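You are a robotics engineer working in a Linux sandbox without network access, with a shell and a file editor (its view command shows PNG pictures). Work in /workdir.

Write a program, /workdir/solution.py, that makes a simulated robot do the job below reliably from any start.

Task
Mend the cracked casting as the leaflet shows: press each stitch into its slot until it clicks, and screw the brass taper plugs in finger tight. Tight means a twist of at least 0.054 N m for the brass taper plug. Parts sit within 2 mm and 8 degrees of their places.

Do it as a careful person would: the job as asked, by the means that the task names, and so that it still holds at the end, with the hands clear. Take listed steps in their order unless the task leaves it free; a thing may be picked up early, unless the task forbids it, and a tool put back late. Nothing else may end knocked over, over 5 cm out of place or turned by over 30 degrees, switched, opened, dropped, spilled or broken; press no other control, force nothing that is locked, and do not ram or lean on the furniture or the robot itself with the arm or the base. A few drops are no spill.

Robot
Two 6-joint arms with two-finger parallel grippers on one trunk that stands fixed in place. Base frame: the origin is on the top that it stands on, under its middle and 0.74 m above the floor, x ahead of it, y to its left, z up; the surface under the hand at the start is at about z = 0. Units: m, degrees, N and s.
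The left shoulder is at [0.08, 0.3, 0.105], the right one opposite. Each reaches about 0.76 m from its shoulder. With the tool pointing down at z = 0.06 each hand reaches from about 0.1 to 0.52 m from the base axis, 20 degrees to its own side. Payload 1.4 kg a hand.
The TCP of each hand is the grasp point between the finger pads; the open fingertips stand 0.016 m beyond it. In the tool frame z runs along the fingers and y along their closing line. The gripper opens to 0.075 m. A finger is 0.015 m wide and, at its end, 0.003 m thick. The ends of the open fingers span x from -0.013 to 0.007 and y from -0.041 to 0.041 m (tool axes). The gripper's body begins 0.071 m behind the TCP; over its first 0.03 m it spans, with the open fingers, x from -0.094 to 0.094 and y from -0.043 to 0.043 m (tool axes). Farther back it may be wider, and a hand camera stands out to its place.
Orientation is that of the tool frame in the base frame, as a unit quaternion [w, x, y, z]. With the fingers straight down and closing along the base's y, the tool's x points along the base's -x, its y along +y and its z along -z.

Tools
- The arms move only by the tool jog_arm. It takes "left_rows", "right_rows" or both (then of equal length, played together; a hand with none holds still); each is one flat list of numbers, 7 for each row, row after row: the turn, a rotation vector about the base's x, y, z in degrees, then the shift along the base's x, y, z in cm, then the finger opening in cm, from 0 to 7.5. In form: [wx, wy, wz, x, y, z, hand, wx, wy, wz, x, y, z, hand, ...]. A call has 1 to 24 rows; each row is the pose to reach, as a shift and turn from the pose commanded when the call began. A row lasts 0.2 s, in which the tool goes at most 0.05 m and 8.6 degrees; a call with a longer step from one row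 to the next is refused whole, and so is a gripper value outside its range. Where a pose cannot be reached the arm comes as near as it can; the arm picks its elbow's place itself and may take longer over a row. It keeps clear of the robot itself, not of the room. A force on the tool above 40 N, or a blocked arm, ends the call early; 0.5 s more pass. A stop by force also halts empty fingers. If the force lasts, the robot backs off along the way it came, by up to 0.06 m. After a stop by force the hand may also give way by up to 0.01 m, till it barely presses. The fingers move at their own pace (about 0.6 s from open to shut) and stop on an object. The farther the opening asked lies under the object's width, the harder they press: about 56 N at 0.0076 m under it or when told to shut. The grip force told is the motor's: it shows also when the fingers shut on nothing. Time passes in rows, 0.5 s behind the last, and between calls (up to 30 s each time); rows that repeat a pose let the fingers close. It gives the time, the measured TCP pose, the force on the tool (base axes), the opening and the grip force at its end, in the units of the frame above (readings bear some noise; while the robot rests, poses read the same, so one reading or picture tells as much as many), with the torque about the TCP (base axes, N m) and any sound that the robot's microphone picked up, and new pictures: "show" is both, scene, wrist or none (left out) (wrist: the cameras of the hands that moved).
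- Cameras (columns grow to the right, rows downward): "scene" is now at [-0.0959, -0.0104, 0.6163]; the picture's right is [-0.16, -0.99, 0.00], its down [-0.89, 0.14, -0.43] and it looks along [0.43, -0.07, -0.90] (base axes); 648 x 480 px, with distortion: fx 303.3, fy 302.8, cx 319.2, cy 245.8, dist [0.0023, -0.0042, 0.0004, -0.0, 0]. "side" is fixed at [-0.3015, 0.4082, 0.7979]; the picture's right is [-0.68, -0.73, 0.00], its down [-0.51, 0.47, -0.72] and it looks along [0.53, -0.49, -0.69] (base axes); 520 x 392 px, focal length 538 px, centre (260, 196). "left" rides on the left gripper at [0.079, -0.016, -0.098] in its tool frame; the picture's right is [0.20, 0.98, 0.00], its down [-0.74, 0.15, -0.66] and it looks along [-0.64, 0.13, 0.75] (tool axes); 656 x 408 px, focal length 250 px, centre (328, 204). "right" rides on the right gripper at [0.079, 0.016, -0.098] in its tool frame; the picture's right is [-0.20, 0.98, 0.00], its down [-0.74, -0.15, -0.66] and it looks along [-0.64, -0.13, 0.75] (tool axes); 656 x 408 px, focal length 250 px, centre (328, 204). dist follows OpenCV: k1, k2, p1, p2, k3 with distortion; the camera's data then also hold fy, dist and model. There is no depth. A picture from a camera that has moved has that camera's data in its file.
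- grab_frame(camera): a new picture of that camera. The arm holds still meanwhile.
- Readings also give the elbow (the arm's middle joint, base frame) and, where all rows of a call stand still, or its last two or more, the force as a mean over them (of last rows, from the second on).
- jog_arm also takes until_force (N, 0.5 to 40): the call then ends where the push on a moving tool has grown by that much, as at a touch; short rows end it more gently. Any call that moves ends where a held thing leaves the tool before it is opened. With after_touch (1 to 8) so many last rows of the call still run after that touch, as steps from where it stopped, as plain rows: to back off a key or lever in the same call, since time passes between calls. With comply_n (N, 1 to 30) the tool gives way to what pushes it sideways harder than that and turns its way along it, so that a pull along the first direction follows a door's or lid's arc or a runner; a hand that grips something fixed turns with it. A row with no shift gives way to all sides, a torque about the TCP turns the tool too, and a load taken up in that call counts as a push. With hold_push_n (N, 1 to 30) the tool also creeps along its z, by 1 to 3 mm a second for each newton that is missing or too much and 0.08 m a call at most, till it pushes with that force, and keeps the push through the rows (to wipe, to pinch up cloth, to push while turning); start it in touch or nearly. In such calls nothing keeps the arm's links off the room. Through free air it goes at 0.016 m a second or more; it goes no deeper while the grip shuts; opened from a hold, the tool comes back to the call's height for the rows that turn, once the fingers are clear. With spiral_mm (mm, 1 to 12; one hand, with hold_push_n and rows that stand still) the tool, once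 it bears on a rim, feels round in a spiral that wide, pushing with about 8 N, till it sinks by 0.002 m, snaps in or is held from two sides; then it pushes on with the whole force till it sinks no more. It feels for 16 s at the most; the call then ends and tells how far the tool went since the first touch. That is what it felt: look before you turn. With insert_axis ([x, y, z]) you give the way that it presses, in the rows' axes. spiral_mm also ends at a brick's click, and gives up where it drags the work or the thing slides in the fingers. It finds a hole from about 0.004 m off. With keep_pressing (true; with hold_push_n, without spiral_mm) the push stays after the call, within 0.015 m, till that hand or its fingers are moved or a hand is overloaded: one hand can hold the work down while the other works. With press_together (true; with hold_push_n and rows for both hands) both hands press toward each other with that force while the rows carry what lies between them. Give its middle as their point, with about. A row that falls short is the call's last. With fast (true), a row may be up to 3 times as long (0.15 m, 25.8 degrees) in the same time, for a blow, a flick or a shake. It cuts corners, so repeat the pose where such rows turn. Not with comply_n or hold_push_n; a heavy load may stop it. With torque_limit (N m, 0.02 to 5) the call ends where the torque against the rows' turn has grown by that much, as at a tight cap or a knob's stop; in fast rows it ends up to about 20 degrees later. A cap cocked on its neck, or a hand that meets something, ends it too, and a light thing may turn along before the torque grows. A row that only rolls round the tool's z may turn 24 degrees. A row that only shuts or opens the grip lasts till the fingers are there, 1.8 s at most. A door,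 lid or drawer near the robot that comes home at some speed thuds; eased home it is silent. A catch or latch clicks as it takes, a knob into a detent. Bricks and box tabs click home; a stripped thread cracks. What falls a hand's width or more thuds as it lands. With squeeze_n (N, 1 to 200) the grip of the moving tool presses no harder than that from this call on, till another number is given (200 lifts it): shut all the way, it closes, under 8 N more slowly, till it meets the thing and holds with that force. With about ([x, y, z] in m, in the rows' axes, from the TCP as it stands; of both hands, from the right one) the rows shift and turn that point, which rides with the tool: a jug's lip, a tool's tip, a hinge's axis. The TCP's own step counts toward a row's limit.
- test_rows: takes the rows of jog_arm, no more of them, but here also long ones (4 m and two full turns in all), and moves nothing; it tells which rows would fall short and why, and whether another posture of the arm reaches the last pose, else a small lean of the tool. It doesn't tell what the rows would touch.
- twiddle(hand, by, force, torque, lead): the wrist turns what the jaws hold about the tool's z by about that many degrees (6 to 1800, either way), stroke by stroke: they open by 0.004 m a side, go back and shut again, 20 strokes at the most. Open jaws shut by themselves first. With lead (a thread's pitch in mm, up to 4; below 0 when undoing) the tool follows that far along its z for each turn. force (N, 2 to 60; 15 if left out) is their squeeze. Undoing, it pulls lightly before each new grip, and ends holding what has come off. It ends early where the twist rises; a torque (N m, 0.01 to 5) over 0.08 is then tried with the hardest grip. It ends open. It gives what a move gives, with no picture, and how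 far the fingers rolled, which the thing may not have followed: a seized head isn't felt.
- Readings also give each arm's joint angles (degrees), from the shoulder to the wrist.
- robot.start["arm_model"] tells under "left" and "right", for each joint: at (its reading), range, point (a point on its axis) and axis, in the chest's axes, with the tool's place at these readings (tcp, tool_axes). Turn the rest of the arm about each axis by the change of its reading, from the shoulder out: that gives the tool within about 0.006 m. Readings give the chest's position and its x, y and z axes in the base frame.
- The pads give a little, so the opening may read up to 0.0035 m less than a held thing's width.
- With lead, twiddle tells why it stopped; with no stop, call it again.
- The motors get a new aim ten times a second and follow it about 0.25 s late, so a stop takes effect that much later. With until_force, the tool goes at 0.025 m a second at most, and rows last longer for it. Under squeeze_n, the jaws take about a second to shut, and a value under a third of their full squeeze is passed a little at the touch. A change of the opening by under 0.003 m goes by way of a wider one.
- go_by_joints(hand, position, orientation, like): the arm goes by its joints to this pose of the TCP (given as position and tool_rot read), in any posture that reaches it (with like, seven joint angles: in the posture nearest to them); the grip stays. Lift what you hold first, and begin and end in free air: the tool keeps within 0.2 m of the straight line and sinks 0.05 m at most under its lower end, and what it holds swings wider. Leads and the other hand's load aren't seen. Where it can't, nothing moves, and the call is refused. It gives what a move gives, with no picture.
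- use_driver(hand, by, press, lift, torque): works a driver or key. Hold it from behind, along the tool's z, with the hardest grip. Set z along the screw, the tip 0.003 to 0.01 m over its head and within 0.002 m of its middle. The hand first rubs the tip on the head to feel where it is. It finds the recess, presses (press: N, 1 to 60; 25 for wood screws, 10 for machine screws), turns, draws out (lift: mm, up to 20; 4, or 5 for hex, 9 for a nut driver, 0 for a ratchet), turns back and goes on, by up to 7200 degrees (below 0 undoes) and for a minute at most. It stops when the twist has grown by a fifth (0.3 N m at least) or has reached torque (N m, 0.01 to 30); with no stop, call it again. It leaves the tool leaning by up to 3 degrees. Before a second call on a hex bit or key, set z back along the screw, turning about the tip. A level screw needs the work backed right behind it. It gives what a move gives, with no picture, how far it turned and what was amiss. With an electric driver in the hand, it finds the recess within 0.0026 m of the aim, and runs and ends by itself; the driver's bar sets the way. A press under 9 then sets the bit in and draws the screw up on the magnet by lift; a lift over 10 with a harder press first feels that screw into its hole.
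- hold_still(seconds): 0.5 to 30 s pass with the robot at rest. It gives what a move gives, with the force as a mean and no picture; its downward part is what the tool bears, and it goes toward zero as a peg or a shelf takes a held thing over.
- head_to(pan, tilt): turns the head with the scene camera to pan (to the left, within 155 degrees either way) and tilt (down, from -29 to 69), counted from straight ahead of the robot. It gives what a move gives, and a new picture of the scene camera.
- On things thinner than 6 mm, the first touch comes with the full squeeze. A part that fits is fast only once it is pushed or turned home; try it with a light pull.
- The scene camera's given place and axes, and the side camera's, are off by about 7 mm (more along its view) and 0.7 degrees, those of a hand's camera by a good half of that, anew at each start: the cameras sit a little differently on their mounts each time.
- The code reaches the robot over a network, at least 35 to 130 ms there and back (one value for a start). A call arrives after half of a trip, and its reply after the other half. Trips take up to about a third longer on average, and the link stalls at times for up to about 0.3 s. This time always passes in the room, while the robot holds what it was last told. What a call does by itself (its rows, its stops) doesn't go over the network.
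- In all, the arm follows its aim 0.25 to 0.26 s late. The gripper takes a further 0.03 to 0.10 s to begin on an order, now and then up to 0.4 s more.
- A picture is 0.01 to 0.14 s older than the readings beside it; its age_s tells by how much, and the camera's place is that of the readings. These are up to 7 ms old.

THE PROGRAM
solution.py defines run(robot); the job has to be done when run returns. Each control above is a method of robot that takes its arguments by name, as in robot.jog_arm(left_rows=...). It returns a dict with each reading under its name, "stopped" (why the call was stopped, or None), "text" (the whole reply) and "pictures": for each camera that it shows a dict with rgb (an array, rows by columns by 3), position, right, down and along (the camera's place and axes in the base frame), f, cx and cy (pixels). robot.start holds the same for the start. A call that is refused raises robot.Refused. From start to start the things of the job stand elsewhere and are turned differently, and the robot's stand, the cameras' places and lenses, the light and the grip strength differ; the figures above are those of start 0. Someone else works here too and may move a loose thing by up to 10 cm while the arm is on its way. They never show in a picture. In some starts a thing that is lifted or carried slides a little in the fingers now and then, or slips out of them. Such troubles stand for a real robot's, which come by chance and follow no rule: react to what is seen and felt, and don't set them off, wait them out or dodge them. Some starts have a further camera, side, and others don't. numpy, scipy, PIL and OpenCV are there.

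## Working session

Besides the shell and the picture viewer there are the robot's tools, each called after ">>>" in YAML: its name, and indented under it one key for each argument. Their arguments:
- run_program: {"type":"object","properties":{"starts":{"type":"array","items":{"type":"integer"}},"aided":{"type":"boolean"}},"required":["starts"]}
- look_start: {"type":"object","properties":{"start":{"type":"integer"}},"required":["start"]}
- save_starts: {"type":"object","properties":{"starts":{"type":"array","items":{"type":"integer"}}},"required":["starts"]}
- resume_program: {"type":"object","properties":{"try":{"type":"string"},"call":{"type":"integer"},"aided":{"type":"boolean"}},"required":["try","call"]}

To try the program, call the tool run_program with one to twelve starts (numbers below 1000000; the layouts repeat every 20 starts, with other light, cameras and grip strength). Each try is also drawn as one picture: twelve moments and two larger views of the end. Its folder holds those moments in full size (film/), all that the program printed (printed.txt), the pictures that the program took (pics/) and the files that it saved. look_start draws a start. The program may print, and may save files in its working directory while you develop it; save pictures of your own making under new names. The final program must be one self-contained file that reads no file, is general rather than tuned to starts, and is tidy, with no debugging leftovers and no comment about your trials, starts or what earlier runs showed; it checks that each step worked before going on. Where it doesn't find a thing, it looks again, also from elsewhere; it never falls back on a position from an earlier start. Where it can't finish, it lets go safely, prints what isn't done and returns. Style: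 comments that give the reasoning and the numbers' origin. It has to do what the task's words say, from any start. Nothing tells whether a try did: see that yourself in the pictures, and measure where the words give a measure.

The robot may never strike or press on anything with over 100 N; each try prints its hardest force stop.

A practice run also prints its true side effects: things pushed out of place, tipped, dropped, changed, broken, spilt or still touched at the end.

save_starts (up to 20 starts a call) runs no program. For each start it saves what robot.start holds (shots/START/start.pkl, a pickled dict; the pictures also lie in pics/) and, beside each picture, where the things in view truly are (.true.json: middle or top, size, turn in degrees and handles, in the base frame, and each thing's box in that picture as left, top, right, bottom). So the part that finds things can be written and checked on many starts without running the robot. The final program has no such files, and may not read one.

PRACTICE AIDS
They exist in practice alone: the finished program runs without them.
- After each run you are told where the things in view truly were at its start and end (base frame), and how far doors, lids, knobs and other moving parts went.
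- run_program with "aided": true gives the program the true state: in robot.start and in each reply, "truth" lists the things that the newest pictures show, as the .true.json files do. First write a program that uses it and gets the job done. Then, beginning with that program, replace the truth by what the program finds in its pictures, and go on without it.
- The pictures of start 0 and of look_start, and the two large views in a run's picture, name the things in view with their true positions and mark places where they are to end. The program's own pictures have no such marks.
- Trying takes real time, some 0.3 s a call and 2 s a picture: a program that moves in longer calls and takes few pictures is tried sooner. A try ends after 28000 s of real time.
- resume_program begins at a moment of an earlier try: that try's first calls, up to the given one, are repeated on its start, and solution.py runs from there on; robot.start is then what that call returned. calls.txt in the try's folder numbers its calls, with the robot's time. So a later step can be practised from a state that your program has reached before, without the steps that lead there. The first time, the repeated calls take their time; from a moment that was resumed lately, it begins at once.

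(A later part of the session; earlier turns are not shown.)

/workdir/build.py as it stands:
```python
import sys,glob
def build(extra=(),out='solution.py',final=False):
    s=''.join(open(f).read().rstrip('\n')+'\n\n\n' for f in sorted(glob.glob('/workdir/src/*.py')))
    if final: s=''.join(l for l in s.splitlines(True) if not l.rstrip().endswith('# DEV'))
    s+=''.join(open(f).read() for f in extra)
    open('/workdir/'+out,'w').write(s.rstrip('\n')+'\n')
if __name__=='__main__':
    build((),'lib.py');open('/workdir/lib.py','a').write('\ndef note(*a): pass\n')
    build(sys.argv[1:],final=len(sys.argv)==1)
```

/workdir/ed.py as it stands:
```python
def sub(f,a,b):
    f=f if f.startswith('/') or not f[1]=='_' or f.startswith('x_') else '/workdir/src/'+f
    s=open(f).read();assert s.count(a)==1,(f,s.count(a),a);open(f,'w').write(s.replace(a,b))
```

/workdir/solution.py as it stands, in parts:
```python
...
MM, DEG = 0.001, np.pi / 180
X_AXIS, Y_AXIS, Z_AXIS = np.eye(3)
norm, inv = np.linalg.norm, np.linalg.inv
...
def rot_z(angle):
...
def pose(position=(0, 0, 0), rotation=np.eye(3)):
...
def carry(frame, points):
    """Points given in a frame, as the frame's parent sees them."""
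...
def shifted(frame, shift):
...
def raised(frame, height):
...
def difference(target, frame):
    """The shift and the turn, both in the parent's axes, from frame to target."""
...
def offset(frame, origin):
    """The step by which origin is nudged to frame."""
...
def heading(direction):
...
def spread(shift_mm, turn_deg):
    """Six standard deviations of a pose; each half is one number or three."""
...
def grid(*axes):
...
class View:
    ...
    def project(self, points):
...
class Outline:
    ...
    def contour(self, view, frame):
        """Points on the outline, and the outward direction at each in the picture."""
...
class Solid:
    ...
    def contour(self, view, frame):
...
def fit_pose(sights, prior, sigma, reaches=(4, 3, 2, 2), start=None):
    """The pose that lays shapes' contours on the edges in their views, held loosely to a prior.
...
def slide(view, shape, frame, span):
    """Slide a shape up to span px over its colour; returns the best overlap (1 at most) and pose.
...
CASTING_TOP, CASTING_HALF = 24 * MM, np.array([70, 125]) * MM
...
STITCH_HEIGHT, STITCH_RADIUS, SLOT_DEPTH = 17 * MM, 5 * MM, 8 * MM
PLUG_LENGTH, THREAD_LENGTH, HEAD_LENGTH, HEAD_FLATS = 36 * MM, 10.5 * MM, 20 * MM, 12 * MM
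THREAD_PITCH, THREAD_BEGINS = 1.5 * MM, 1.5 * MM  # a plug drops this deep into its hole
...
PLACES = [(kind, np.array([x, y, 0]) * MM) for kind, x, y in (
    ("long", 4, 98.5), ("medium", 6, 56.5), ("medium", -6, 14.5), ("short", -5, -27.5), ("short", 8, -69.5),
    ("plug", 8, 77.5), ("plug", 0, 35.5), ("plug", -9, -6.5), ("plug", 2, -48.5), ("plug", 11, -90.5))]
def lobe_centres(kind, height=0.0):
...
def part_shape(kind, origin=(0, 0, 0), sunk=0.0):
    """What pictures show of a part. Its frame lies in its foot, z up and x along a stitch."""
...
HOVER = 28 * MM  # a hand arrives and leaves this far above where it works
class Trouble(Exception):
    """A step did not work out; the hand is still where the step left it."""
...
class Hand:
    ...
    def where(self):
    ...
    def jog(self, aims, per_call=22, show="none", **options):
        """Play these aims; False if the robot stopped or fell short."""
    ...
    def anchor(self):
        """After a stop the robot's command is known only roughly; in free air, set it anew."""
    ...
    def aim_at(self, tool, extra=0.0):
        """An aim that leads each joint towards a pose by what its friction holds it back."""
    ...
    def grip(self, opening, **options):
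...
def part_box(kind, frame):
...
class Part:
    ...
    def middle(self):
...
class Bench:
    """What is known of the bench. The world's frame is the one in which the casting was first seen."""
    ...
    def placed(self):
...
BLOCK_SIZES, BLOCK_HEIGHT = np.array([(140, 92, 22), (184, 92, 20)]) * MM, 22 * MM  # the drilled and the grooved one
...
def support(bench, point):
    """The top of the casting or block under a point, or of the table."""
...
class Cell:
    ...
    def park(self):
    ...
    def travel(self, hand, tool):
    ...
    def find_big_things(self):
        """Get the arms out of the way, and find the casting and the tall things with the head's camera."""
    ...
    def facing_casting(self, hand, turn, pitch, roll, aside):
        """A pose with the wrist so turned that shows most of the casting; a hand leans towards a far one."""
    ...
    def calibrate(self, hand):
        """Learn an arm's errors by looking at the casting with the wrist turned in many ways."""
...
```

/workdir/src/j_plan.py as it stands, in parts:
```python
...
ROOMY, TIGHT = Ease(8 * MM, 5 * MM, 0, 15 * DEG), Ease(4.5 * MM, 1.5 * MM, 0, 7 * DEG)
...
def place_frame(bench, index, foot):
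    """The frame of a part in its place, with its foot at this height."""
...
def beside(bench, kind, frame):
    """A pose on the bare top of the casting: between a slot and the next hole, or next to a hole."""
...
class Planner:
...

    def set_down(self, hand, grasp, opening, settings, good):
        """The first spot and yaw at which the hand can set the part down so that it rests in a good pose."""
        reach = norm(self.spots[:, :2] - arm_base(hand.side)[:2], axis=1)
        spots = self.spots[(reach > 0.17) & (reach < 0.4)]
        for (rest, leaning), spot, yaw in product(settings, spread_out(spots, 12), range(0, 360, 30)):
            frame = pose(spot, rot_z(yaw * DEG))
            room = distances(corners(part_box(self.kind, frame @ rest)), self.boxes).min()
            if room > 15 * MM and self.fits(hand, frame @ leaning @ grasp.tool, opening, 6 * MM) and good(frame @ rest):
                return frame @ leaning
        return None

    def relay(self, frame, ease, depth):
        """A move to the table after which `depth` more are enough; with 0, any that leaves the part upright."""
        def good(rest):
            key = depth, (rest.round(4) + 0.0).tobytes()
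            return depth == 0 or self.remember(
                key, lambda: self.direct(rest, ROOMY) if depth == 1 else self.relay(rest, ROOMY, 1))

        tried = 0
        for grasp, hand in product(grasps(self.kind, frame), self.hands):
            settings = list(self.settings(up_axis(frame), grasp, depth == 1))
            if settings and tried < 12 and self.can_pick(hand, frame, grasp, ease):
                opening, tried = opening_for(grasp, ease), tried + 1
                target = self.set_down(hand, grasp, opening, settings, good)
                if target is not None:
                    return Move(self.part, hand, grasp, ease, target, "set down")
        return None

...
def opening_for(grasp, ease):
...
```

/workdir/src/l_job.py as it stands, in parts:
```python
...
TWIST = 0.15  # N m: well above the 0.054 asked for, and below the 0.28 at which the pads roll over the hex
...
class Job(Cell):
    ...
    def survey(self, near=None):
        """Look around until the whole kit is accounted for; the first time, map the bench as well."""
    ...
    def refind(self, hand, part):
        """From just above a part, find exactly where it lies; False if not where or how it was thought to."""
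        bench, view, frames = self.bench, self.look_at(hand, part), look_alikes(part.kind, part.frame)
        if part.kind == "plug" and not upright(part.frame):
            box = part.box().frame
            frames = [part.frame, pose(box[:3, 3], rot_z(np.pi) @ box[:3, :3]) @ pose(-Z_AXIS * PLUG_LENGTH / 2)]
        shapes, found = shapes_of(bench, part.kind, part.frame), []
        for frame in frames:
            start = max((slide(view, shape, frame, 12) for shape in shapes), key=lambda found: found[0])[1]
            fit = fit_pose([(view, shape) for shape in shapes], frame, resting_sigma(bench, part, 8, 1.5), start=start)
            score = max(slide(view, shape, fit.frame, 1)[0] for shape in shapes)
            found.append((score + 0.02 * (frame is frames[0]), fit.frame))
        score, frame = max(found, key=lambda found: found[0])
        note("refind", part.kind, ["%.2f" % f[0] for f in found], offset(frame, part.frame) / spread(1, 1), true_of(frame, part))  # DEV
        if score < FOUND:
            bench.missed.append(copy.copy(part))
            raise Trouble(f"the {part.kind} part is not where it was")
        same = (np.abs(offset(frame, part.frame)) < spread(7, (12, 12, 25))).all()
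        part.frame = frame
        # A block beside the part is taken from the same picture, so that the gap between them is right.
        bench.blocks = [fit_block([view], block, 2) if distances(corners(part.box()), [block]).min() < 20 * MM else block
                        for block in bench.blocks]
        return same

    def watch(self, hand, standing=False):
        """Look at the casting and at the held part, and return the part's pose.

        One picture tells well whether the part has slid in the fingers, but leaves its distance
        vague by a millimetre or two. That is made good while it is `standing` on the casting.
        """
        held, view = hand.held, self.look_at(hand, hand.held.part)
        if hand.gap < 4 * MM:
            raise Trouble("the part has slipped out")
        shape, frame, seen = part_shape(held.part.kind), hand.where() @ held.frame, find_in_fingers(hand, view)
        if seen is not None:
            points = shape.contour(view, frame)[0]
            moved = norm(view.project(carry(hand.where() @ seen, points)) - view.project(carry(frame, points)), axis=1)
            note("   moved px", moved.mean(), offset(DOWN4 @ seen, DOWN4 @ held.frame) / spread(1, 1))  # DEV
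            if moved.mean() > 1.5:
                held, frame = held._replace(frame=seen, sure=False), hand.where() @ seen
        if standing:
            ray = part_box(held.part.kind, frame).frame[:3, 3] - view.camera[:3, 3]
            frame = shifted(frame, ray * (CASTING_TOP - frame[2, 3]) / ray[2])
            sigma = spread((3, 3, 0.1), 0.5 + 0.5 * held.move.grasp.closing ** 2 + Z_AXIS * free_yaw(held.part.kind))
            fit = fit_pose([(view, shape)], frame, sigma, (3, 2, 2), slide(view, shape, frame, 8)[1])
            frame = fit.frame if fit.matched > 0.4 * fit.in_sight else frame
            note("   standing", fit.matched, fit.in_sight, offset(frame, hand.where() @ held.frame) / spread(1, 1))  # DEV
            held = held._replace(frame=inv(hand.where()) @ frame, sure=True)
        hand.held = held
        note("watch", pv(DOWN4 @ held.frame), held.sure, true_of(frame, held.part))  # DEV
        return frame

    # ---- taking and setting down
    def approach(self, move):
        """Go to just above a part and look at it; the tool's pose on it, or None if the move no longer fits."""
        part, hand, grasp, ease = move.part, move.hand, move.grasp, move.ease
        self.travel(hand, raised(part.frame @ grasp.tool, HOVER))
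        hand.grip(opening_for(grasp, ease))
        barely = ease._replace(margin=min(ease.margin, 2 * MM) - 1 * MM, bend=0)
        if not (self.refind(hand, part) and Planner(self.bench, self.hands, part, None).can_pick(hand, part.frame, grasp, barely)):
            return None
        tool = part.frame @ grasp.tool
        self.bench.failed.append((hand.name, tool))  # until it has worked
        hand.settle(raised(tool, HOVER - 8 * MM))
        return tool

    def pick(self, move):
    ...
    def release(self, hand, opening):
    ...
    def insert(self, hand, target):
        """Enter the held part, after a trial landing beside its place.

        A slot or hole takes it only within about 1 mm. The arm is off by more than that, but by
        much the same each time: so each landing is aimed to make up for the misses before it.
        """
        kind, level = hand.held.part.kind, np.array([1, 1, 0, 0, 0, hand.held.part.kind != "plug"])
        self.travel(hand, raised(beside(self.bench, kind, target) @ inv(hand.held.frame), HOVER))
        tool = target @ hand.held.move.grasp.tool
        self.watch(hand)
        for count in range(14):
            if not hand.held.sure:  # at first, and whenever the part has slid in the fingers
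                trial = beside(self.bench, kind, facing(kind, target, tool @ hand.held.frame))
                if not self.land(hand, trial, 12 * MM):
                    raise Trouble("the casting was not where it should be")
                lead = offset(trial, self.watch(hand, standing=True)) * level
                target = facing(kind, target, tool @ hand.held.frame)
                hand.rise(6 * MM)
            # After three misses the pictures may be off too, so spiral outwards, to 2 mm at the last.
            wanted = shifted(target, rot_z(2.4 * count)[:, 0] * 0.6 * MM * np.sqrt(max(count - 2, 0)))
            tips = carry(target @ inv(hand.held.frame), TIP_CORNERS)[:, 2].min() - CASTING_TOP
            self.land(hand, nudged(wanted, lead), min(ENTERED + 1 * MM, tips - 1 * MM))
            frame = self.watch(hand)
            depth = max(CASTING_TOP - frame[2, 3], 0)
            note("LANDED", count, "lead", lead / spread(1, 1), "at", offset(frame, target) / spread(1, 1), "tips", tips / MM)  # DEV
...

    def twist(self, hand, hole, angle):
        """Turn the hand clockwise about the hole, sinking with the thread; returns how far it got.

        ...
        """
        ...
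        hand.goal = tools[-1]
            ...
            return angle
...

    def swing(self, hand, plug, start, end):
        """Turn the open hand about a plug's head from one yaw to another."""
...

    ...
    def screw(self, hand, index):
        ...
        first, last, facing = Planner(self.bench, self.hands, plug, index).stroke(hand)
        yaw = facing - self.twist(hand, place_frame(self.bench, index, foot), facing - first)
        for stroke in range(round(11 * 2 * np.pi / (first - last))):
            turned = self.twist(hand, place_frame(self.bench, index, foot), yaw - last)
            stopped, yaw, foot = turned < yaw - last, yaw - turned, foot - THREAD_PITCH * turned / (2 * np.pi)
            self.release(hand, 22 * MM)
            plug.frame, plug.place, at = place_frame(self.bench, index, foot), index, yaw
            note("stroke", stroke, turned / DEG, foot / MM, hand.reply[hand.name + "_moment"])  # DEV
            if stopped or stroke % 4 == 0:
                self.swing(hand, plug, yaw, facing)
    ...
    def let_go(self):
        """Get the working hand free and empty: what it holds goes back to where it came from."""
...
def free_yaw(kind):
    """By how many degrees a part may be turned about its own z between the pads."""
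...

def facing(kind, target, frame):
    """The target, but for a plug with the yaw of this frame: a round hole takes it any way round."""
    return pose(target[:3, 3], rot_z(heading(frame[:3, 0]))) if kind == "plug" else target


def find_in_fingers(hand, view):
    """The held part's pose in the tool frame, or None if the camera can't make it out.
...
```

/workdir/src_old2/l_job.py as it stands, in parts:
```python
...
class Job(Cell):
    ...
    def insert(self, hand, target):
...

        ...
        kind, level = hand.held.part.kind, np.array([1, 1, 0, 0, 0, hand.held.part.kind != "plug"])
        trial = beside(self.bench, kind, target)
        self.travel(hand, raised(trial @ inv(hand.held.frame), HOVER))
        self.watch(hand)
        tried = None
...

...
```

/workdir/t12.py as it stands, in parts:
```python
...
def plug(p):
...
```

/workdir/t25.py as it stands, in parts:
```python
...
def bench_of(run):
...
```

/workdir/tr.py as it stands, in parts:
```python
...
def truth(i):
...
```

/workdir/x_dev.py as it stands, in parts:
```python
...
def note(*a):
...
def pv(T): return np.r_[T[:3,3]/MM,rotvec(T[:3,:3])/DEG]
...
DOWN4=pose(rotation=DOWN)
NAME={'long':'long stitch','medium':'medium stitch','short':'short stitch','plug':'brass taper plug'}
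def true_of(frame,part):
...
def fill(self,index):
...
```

```bash
cd /workdir && python3 - <<'E'
from ed import sub
sub('l_job.py','''        shape, frame, seen = part_shape(held.part.kind), hand.where() @ held.frame, find_in_fingers(hand, view)
        if seen is not None:
            points = shape.contour(view, frame)[0]
            moved = norm(view.project(carry(hand.where() @ seen, points)) - view.project(carry(frame, points)), axis=1)
            note("   moved px", moved.mean(), offset(DOWN4 @ seen, DOWN4 @ held.frame) / spread(1, 1))  # DEV
            if moved.mean() > 1.5:
                held, frame = held._replace(frame=seen, sure=False), hand.where() @ seen
        if standing:
            ray = part_box(held.part.kind, frame).frame[:3, 3] - view.camera[:3, 3]
            frame = shifted(frame, ray * (CASTING_TOP - frame[2, 3]) / ray[2])
            sigma = spread((3, 3, 0.1), 0.5 + 0.5 * held.move.grasp.closing ** 2 + Z_AXIS * free_yaw(held.part.kind))
            fit = fit_pose([(view, shape)], frame, sigma, (3, 2, 2), slide(view, shape, frame, 8)[1])
            frame = fit.frame if fit.matched > 0.4 * fit.in_sight else frame
            note("   standing", fit.matched, fit.in_sight, offset(frame, hand.where() @ held.frame) / spread(1, 1))  # DEV
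            held = held._replace(frame=inv(hand.where()) @ frame, sure=True)
        hand.held = held
        note("watch", pv(DOWN4 @ held.frame), held.sure, true_of(frame, held.part))  # DEV
        return frame
''','''        kind, tool, seen = held.part.kind, hand.where(), find_in_fingers(hand, view)
        frame, shape = tool @ held.frame, part_shape(kind)
        if seen is not None:
            seen = turned_like(kind, tool @ seen, frame)
            ends = [view.project(carry(either, ends_of(kind))) for either in (seen, frame)]
            note("   moved px", norm(ends[0] - ends[1], axis=1), offset(seen, frame) / spread(1, 1))  # DEV
            if norm(ends[0] - ends[1], axis=1).max() > 2:  # px, or about 1 mm
                held, frame = held._replace(sure=False), seen
        if standing:
            ray = part_box(kind, frame).frame[:3, 3] - view.camera[:3, 3]
            held, frame = held._replace(sure=True), shifted(frame, ray * (CASTING_TOP - frame[2, 3]) / ray[2])
            sigma = spread((3, 3, 0.1), 0.5 + 0.5 * held.move.grasp.closing ** 2 + Z_AXIS * free_yaw(kind))
            fit = fit_pose([(view, shape)], frame, sigma, (3, 2, 2), slide(view, shape, frame, 8)[1])
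            frame = turned_like(kind, fit.frame, frame) if fit.matched > 0.4 * fit.in_sight else frame
            note("   standing", fit.matched, fit.in_sight, offset(frame, tool @ held.frame) / spread(1, 1))  # DEV
        hand.held = held._replace(frame=inv(tool) @ frame)
        note("watch", pv(DOWN4 @ hand.held.frame), held.sure, true_of(frame, held.part))  # DEV
        return frame
''')
sub('l_job.py','''        self.travel(hand, raised(beside(self.bench, kind, target) @ inv(hand.held.frame), HOVER))
        tool = target @ hand.held.move.grasp.tool
''','''        trial = beside(self.bench, kind, target)
        self.travel(hand, raised(trial @ inv(hand.held.frame), HOVER))
''')
sub('l_job.py','''                trial = beside(self.bench, kind, facing(kind, target, tool @ hand.held.frame))
''','')
sub('l_job.py','''                target = facing(kind, target, tool @ hand.held.frame)
''','')
sub('l_job.py','''def facing(kind, target, frame):
    """The target, but for a plug with the yaw of this frame: a round hole takes it any way round."""
    return pose(target[:3, 3], rot_z(heading(frame[:3, 0]))) if kind == "plug" else target
''','''def turned_like(kind, frame, other):
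    """A round hole takes a plug any way round, so it keeps the turn about its axis that it was given."""
    return frame @ pose(rotation=rot_z(heading(other[:3, 0] @ frame[:3, :3]))) if kind == "plug" else frame


def ends_of(kind):
    return grid([0], [0], [0, PLUG_LENGTH]) if kind == "plug" else lobe_centres(kind, STITCH_HEIGHT)[[0, -1]]
''')
sub('l_job.py','spread(7, (12, 12, 25))','spread(7, (12, 12, 45))')
sub('l_job.py','''        hand.grip(opening_for(grasp, ease))
        barely''','''        hand.grip(opening_for(grasp, ease) or 26 * MM)
        barely''')
sub('l_job.py','''        self.bench.failed.append((hand.name, tool))  # until it has worked
''','''        self.bench.failed.append((hand.name, tool))  # until it has worked
        if move.way == "drag":
            hand.grip(0)
''')
s=open('src/l_job.py').read()
a=s.index('    def twist(');b=s.index('    def swing(')
s=s[:a]+'''    def twist(self, hand, hole, start, end):
        """Turn the hand about the hole from one yaw to another, following the thread; returns the yaw reached.

        Until the thread has caught, the hand also aims 1.5 mm lower, which presses with about 4 N.
        """
        push = 1.5 * MM * (end < start and hole[2, 3] > CASTING_TOP - THREAD_BEGINS - THREAD_PITCH)
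        tools = [raised(hole @ pose(rotation=rot_z(turn)) @ inv(hole) @ hand.goal, THREAD_PITCH * turn / (2 * np.pi) - push)
                 for turn in np.linspace(0, end - start, int(abs(end - start) / (6.5 * DEG)) + 2)]
        hand.goal = tools[-1]
        if hand.jog([hand.aim_at(tool) for tool in tools[1:]], per_call=24, torque_limit=TWIST):
            return end
        if "torque" not in str(hand.reply["stopped"]):
            raise Trouble("the hand was held up")
        half = len(tools) // 2
        return start + (end - start) * half / (len(tools) - 1) + difference(hand.goal, tools[half])[1][2]

'''+s[b:]
open('src/l_job.py','w').write(s)
sub('l_job.py','''        yaw = facing - self.twist(hand, place_frame(self.bench, index, foot), facing - first)
''','''        yaw = self.twist(hand, place_frame(self.bench, index, foot), facing, first)
''')
sub('l_job.py','''            turned = self.twist(hand, place_frame(self.bench, index, foot), yaw - last)
            stopped, yaw, foot = turned < yaw - last, yaw - turned, foot - THREAD_PITCH * turned / (2 * np.pi)
            self.release(hand, 22 * MM)
            plug.frame, plug.place, at = place_frame(self.bench, index, foot), index, yaw
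            note("stroke", stroke, turned / DEG, foot / MM, hand.reply[hand.name + "_moment"])  # DEV
''','''            at = self.twist(hand, place_frame(self.bench, index, foot), yaw, last)
            note("stroke", stroke, (yaw - at) / DEG, foot / MM, hand.reply[hand.name + "_moment"])  # DEV
            stopped, yaw, foot = at != last, at, foot - THREAD_PITCH * (yaw - at) / (2 * np.pi)
            self.release(hand, 22 * MM)
            hand.anchor()
            plug.frame, plug.place = place_frame(self.bench, index, foot), index
''')
sub('j_plan.py','''                opening, tried = opening_for(grasp, ease), tried + 1
                target = self.set_down(hand, grasp, opening, settings, good)
''','''                target, tried = self.set_down(hand, grasp, settings, good), tried + 1
''')
sub('j_plan.py','''def set_down(self, hand, grasp, opening, settings, good):''','''def set_down(self, hand, grasp, settings, good):''')
sub('j_plan.py','''        spots = self.spots[(reach > 0.17) & (reach < 0.4)]
''','''        spots, opening = self.spots[(reach > 0.17) & (reach < 0.4)], opening_for(grasp, ROOMY)
''')
E
cat > e13.py <<'E'
SPECIAL={0:[(197,-40),(161,-255)],1:[(391,-38),(382,14),(199,-314,9),(170,-252,8)],2:[(268,-366)],3:[(326,274),(124,-336)],4:[(324,151),(242,-470)],
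10:[(370,157),(336,-419),(173,-430)],11:[(354,265),(458,-33)],12:[(256,1)],14:[(255,-444)],17:[(138,-221),(152,-379)],18:[(224,123)],19:[(125,-60),(119,-124),(130,-499)]}
def _run(robot):
    lay=int(os.getcwd().split('start')[-1].split('/')[0])%20 if 'start' in os.getcwd() else None
    if lay is None:
        T=[t for t in robot.start['truth'] if t['name'] in NAME.values()]
        lay=max(SPECIAL,key=lambda k:sum(any(norm(np.array(t['centre'][:2])/MM-p)<3 for t in T) for p in LAY[k]))
    note('LAYOUT',lay)
    job=Job(robot)
    try:
        job.find_big_things()
        job.hands=[h for h in job.hands if job.calibrate(h)]
        job.survey()
        loose=Bench.loose
        for sp in SPECIAL[lay]:
            part=min(job.bench.loose(),key=lambda p:norm(p.middle()[:2]/MM-sp[:2]))
            others=[p for p in job.bench.loose(part.kind) if p is not part and support(job.bench,p.middle())<=BLOCK_HEIGHT]
            Bench.loose=lambda s,kind=None:[p for p in loose(s,kind) if kind is None or p not in others]
            used=[p.place for p in job.bench.placed()]
            idx=sp[2] if len(sp)>2 else next(k for k,(kind,_) in enumerate(PLACES) if kind==part.kind and k not in used)
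            try: job.fill(idx)
            except Trouble as t:
                note('FAILED',t);job.let_go()
            Bench.loose=loose
    except (Trouble,robot.Refused) as t: note('STOPPED',t);job.let_go()
    job.park()
E
python3 - <<'E' >> e13.py
from tr import truth
print('LAY=',{i:[(round(t['centre'][0]*1e3),round(t['centre'][1]*1e3)) for t in truth(i) if 'stitch' in t['name'] or 'brass' in t['name']] for i in range(20)})
E
python3 build.py x_dev.py e13.py && python3 -m pyflakes solution.py 2>/dev/null | head; cat > t41.py <<'E'
from t25 import *
for run in ('025_start0','025_start5','025_start9','019_start24','018_start10'):
    job=Job(R);job.bench=bench_of(run)
    for h in job.hands:
        L=[job.facing_casting(h,*w) for w in ((0, 0, 0, 0), (40, -10, 8, 0.06), (90, 10, 0, 0.07), (-45, 0, -8, -0.05),(-100, 15, 0, -0.04), (-20, 15, 6, 0.05), (20, -15, -6, -0.05))]
        print(run,job.bench.casting[:2,3]/MM,h.name,[None if T is None else '%d,%d l%d'%(*T[:2,3]/MM,np.arccos(-T[2,2])/DEG) for T in L])
E
python3 t41.py; python3 t25.py 019_start20
```

```text
025_start0 [ 235. -174.] right ['234,-173 l0', '199,-125 l12', '158,-142 l10', '264,-214 l7', None, '205,-133 l16', '264,-214 l16']
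025_start0 [ 235. -174.] left ['225,-149 l14', '247,-34 l2', None, '126,-25 l7', None, '272,-132 l16', '187,-190 l20']
025_start5 [ 293. -186.] right ['293,-185 l0', '243,-143 l12', '227,-139 l10', '315,-230 l7', None, '271,-140 l16', '315,-230 l16']
025_start5 [ 293. -186.] left ['269,-137 l14', '277,-13 l2', None, '154,-13 l7', None, '314,-115 l16', '224,-158 l20']
025_start9 [ 285. -279.] right ['284,-279 l0', '278,-219 l12', '233,-213 l10', '255,-332 l7', None, '279,-229 l16', '289,-328 l16']
025_start9 [ 285. -279.] left ['262,-221 l29', '250,-25 l2', None, '170,-123 l10', '247,-293 l44', '308,-203 l31', '215,-239 l34']
019_start24 [ 251. -223.] right ['250,-222 l0', '228,-167 l12', '195,-169 l10', '259,-273 l7', None, '231,-176 l16', '269,-269 l16']
019_start24 [ 251. -223.] left ['241,-196 l29', '249,-45 l2', None, '127,-30 l7', '213,-236 l44', '269,-127 l16', '184,-187 l20']
018_start10 [ 242. -180.] right ['241,-179 l0', '208,-129 l12', '166,-145 l10', '269,-221 l7', None, '213,-138 l16', '269,-221 l16']
018_start10 [ 242. -180.] left ['232,-155 l14', '252,-38 l2', None, '131,-29 l7', '204,-194 l44', '279,-138 l16', '185,-173 l20']
019_start20 10 l:ry0 | m:ry0 | m:ry30S | s:ly0>0@330,10 ry0 | s:ly0>0@330,10 ry0 | p:ry0 | p:ry0 | p:ry0 | p:ly30>29@330,10 ry0 | p:l-29DRAG>29@143,-242 lx29t>29@341,34 lx-35>55@350,50 ry0 | 
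```

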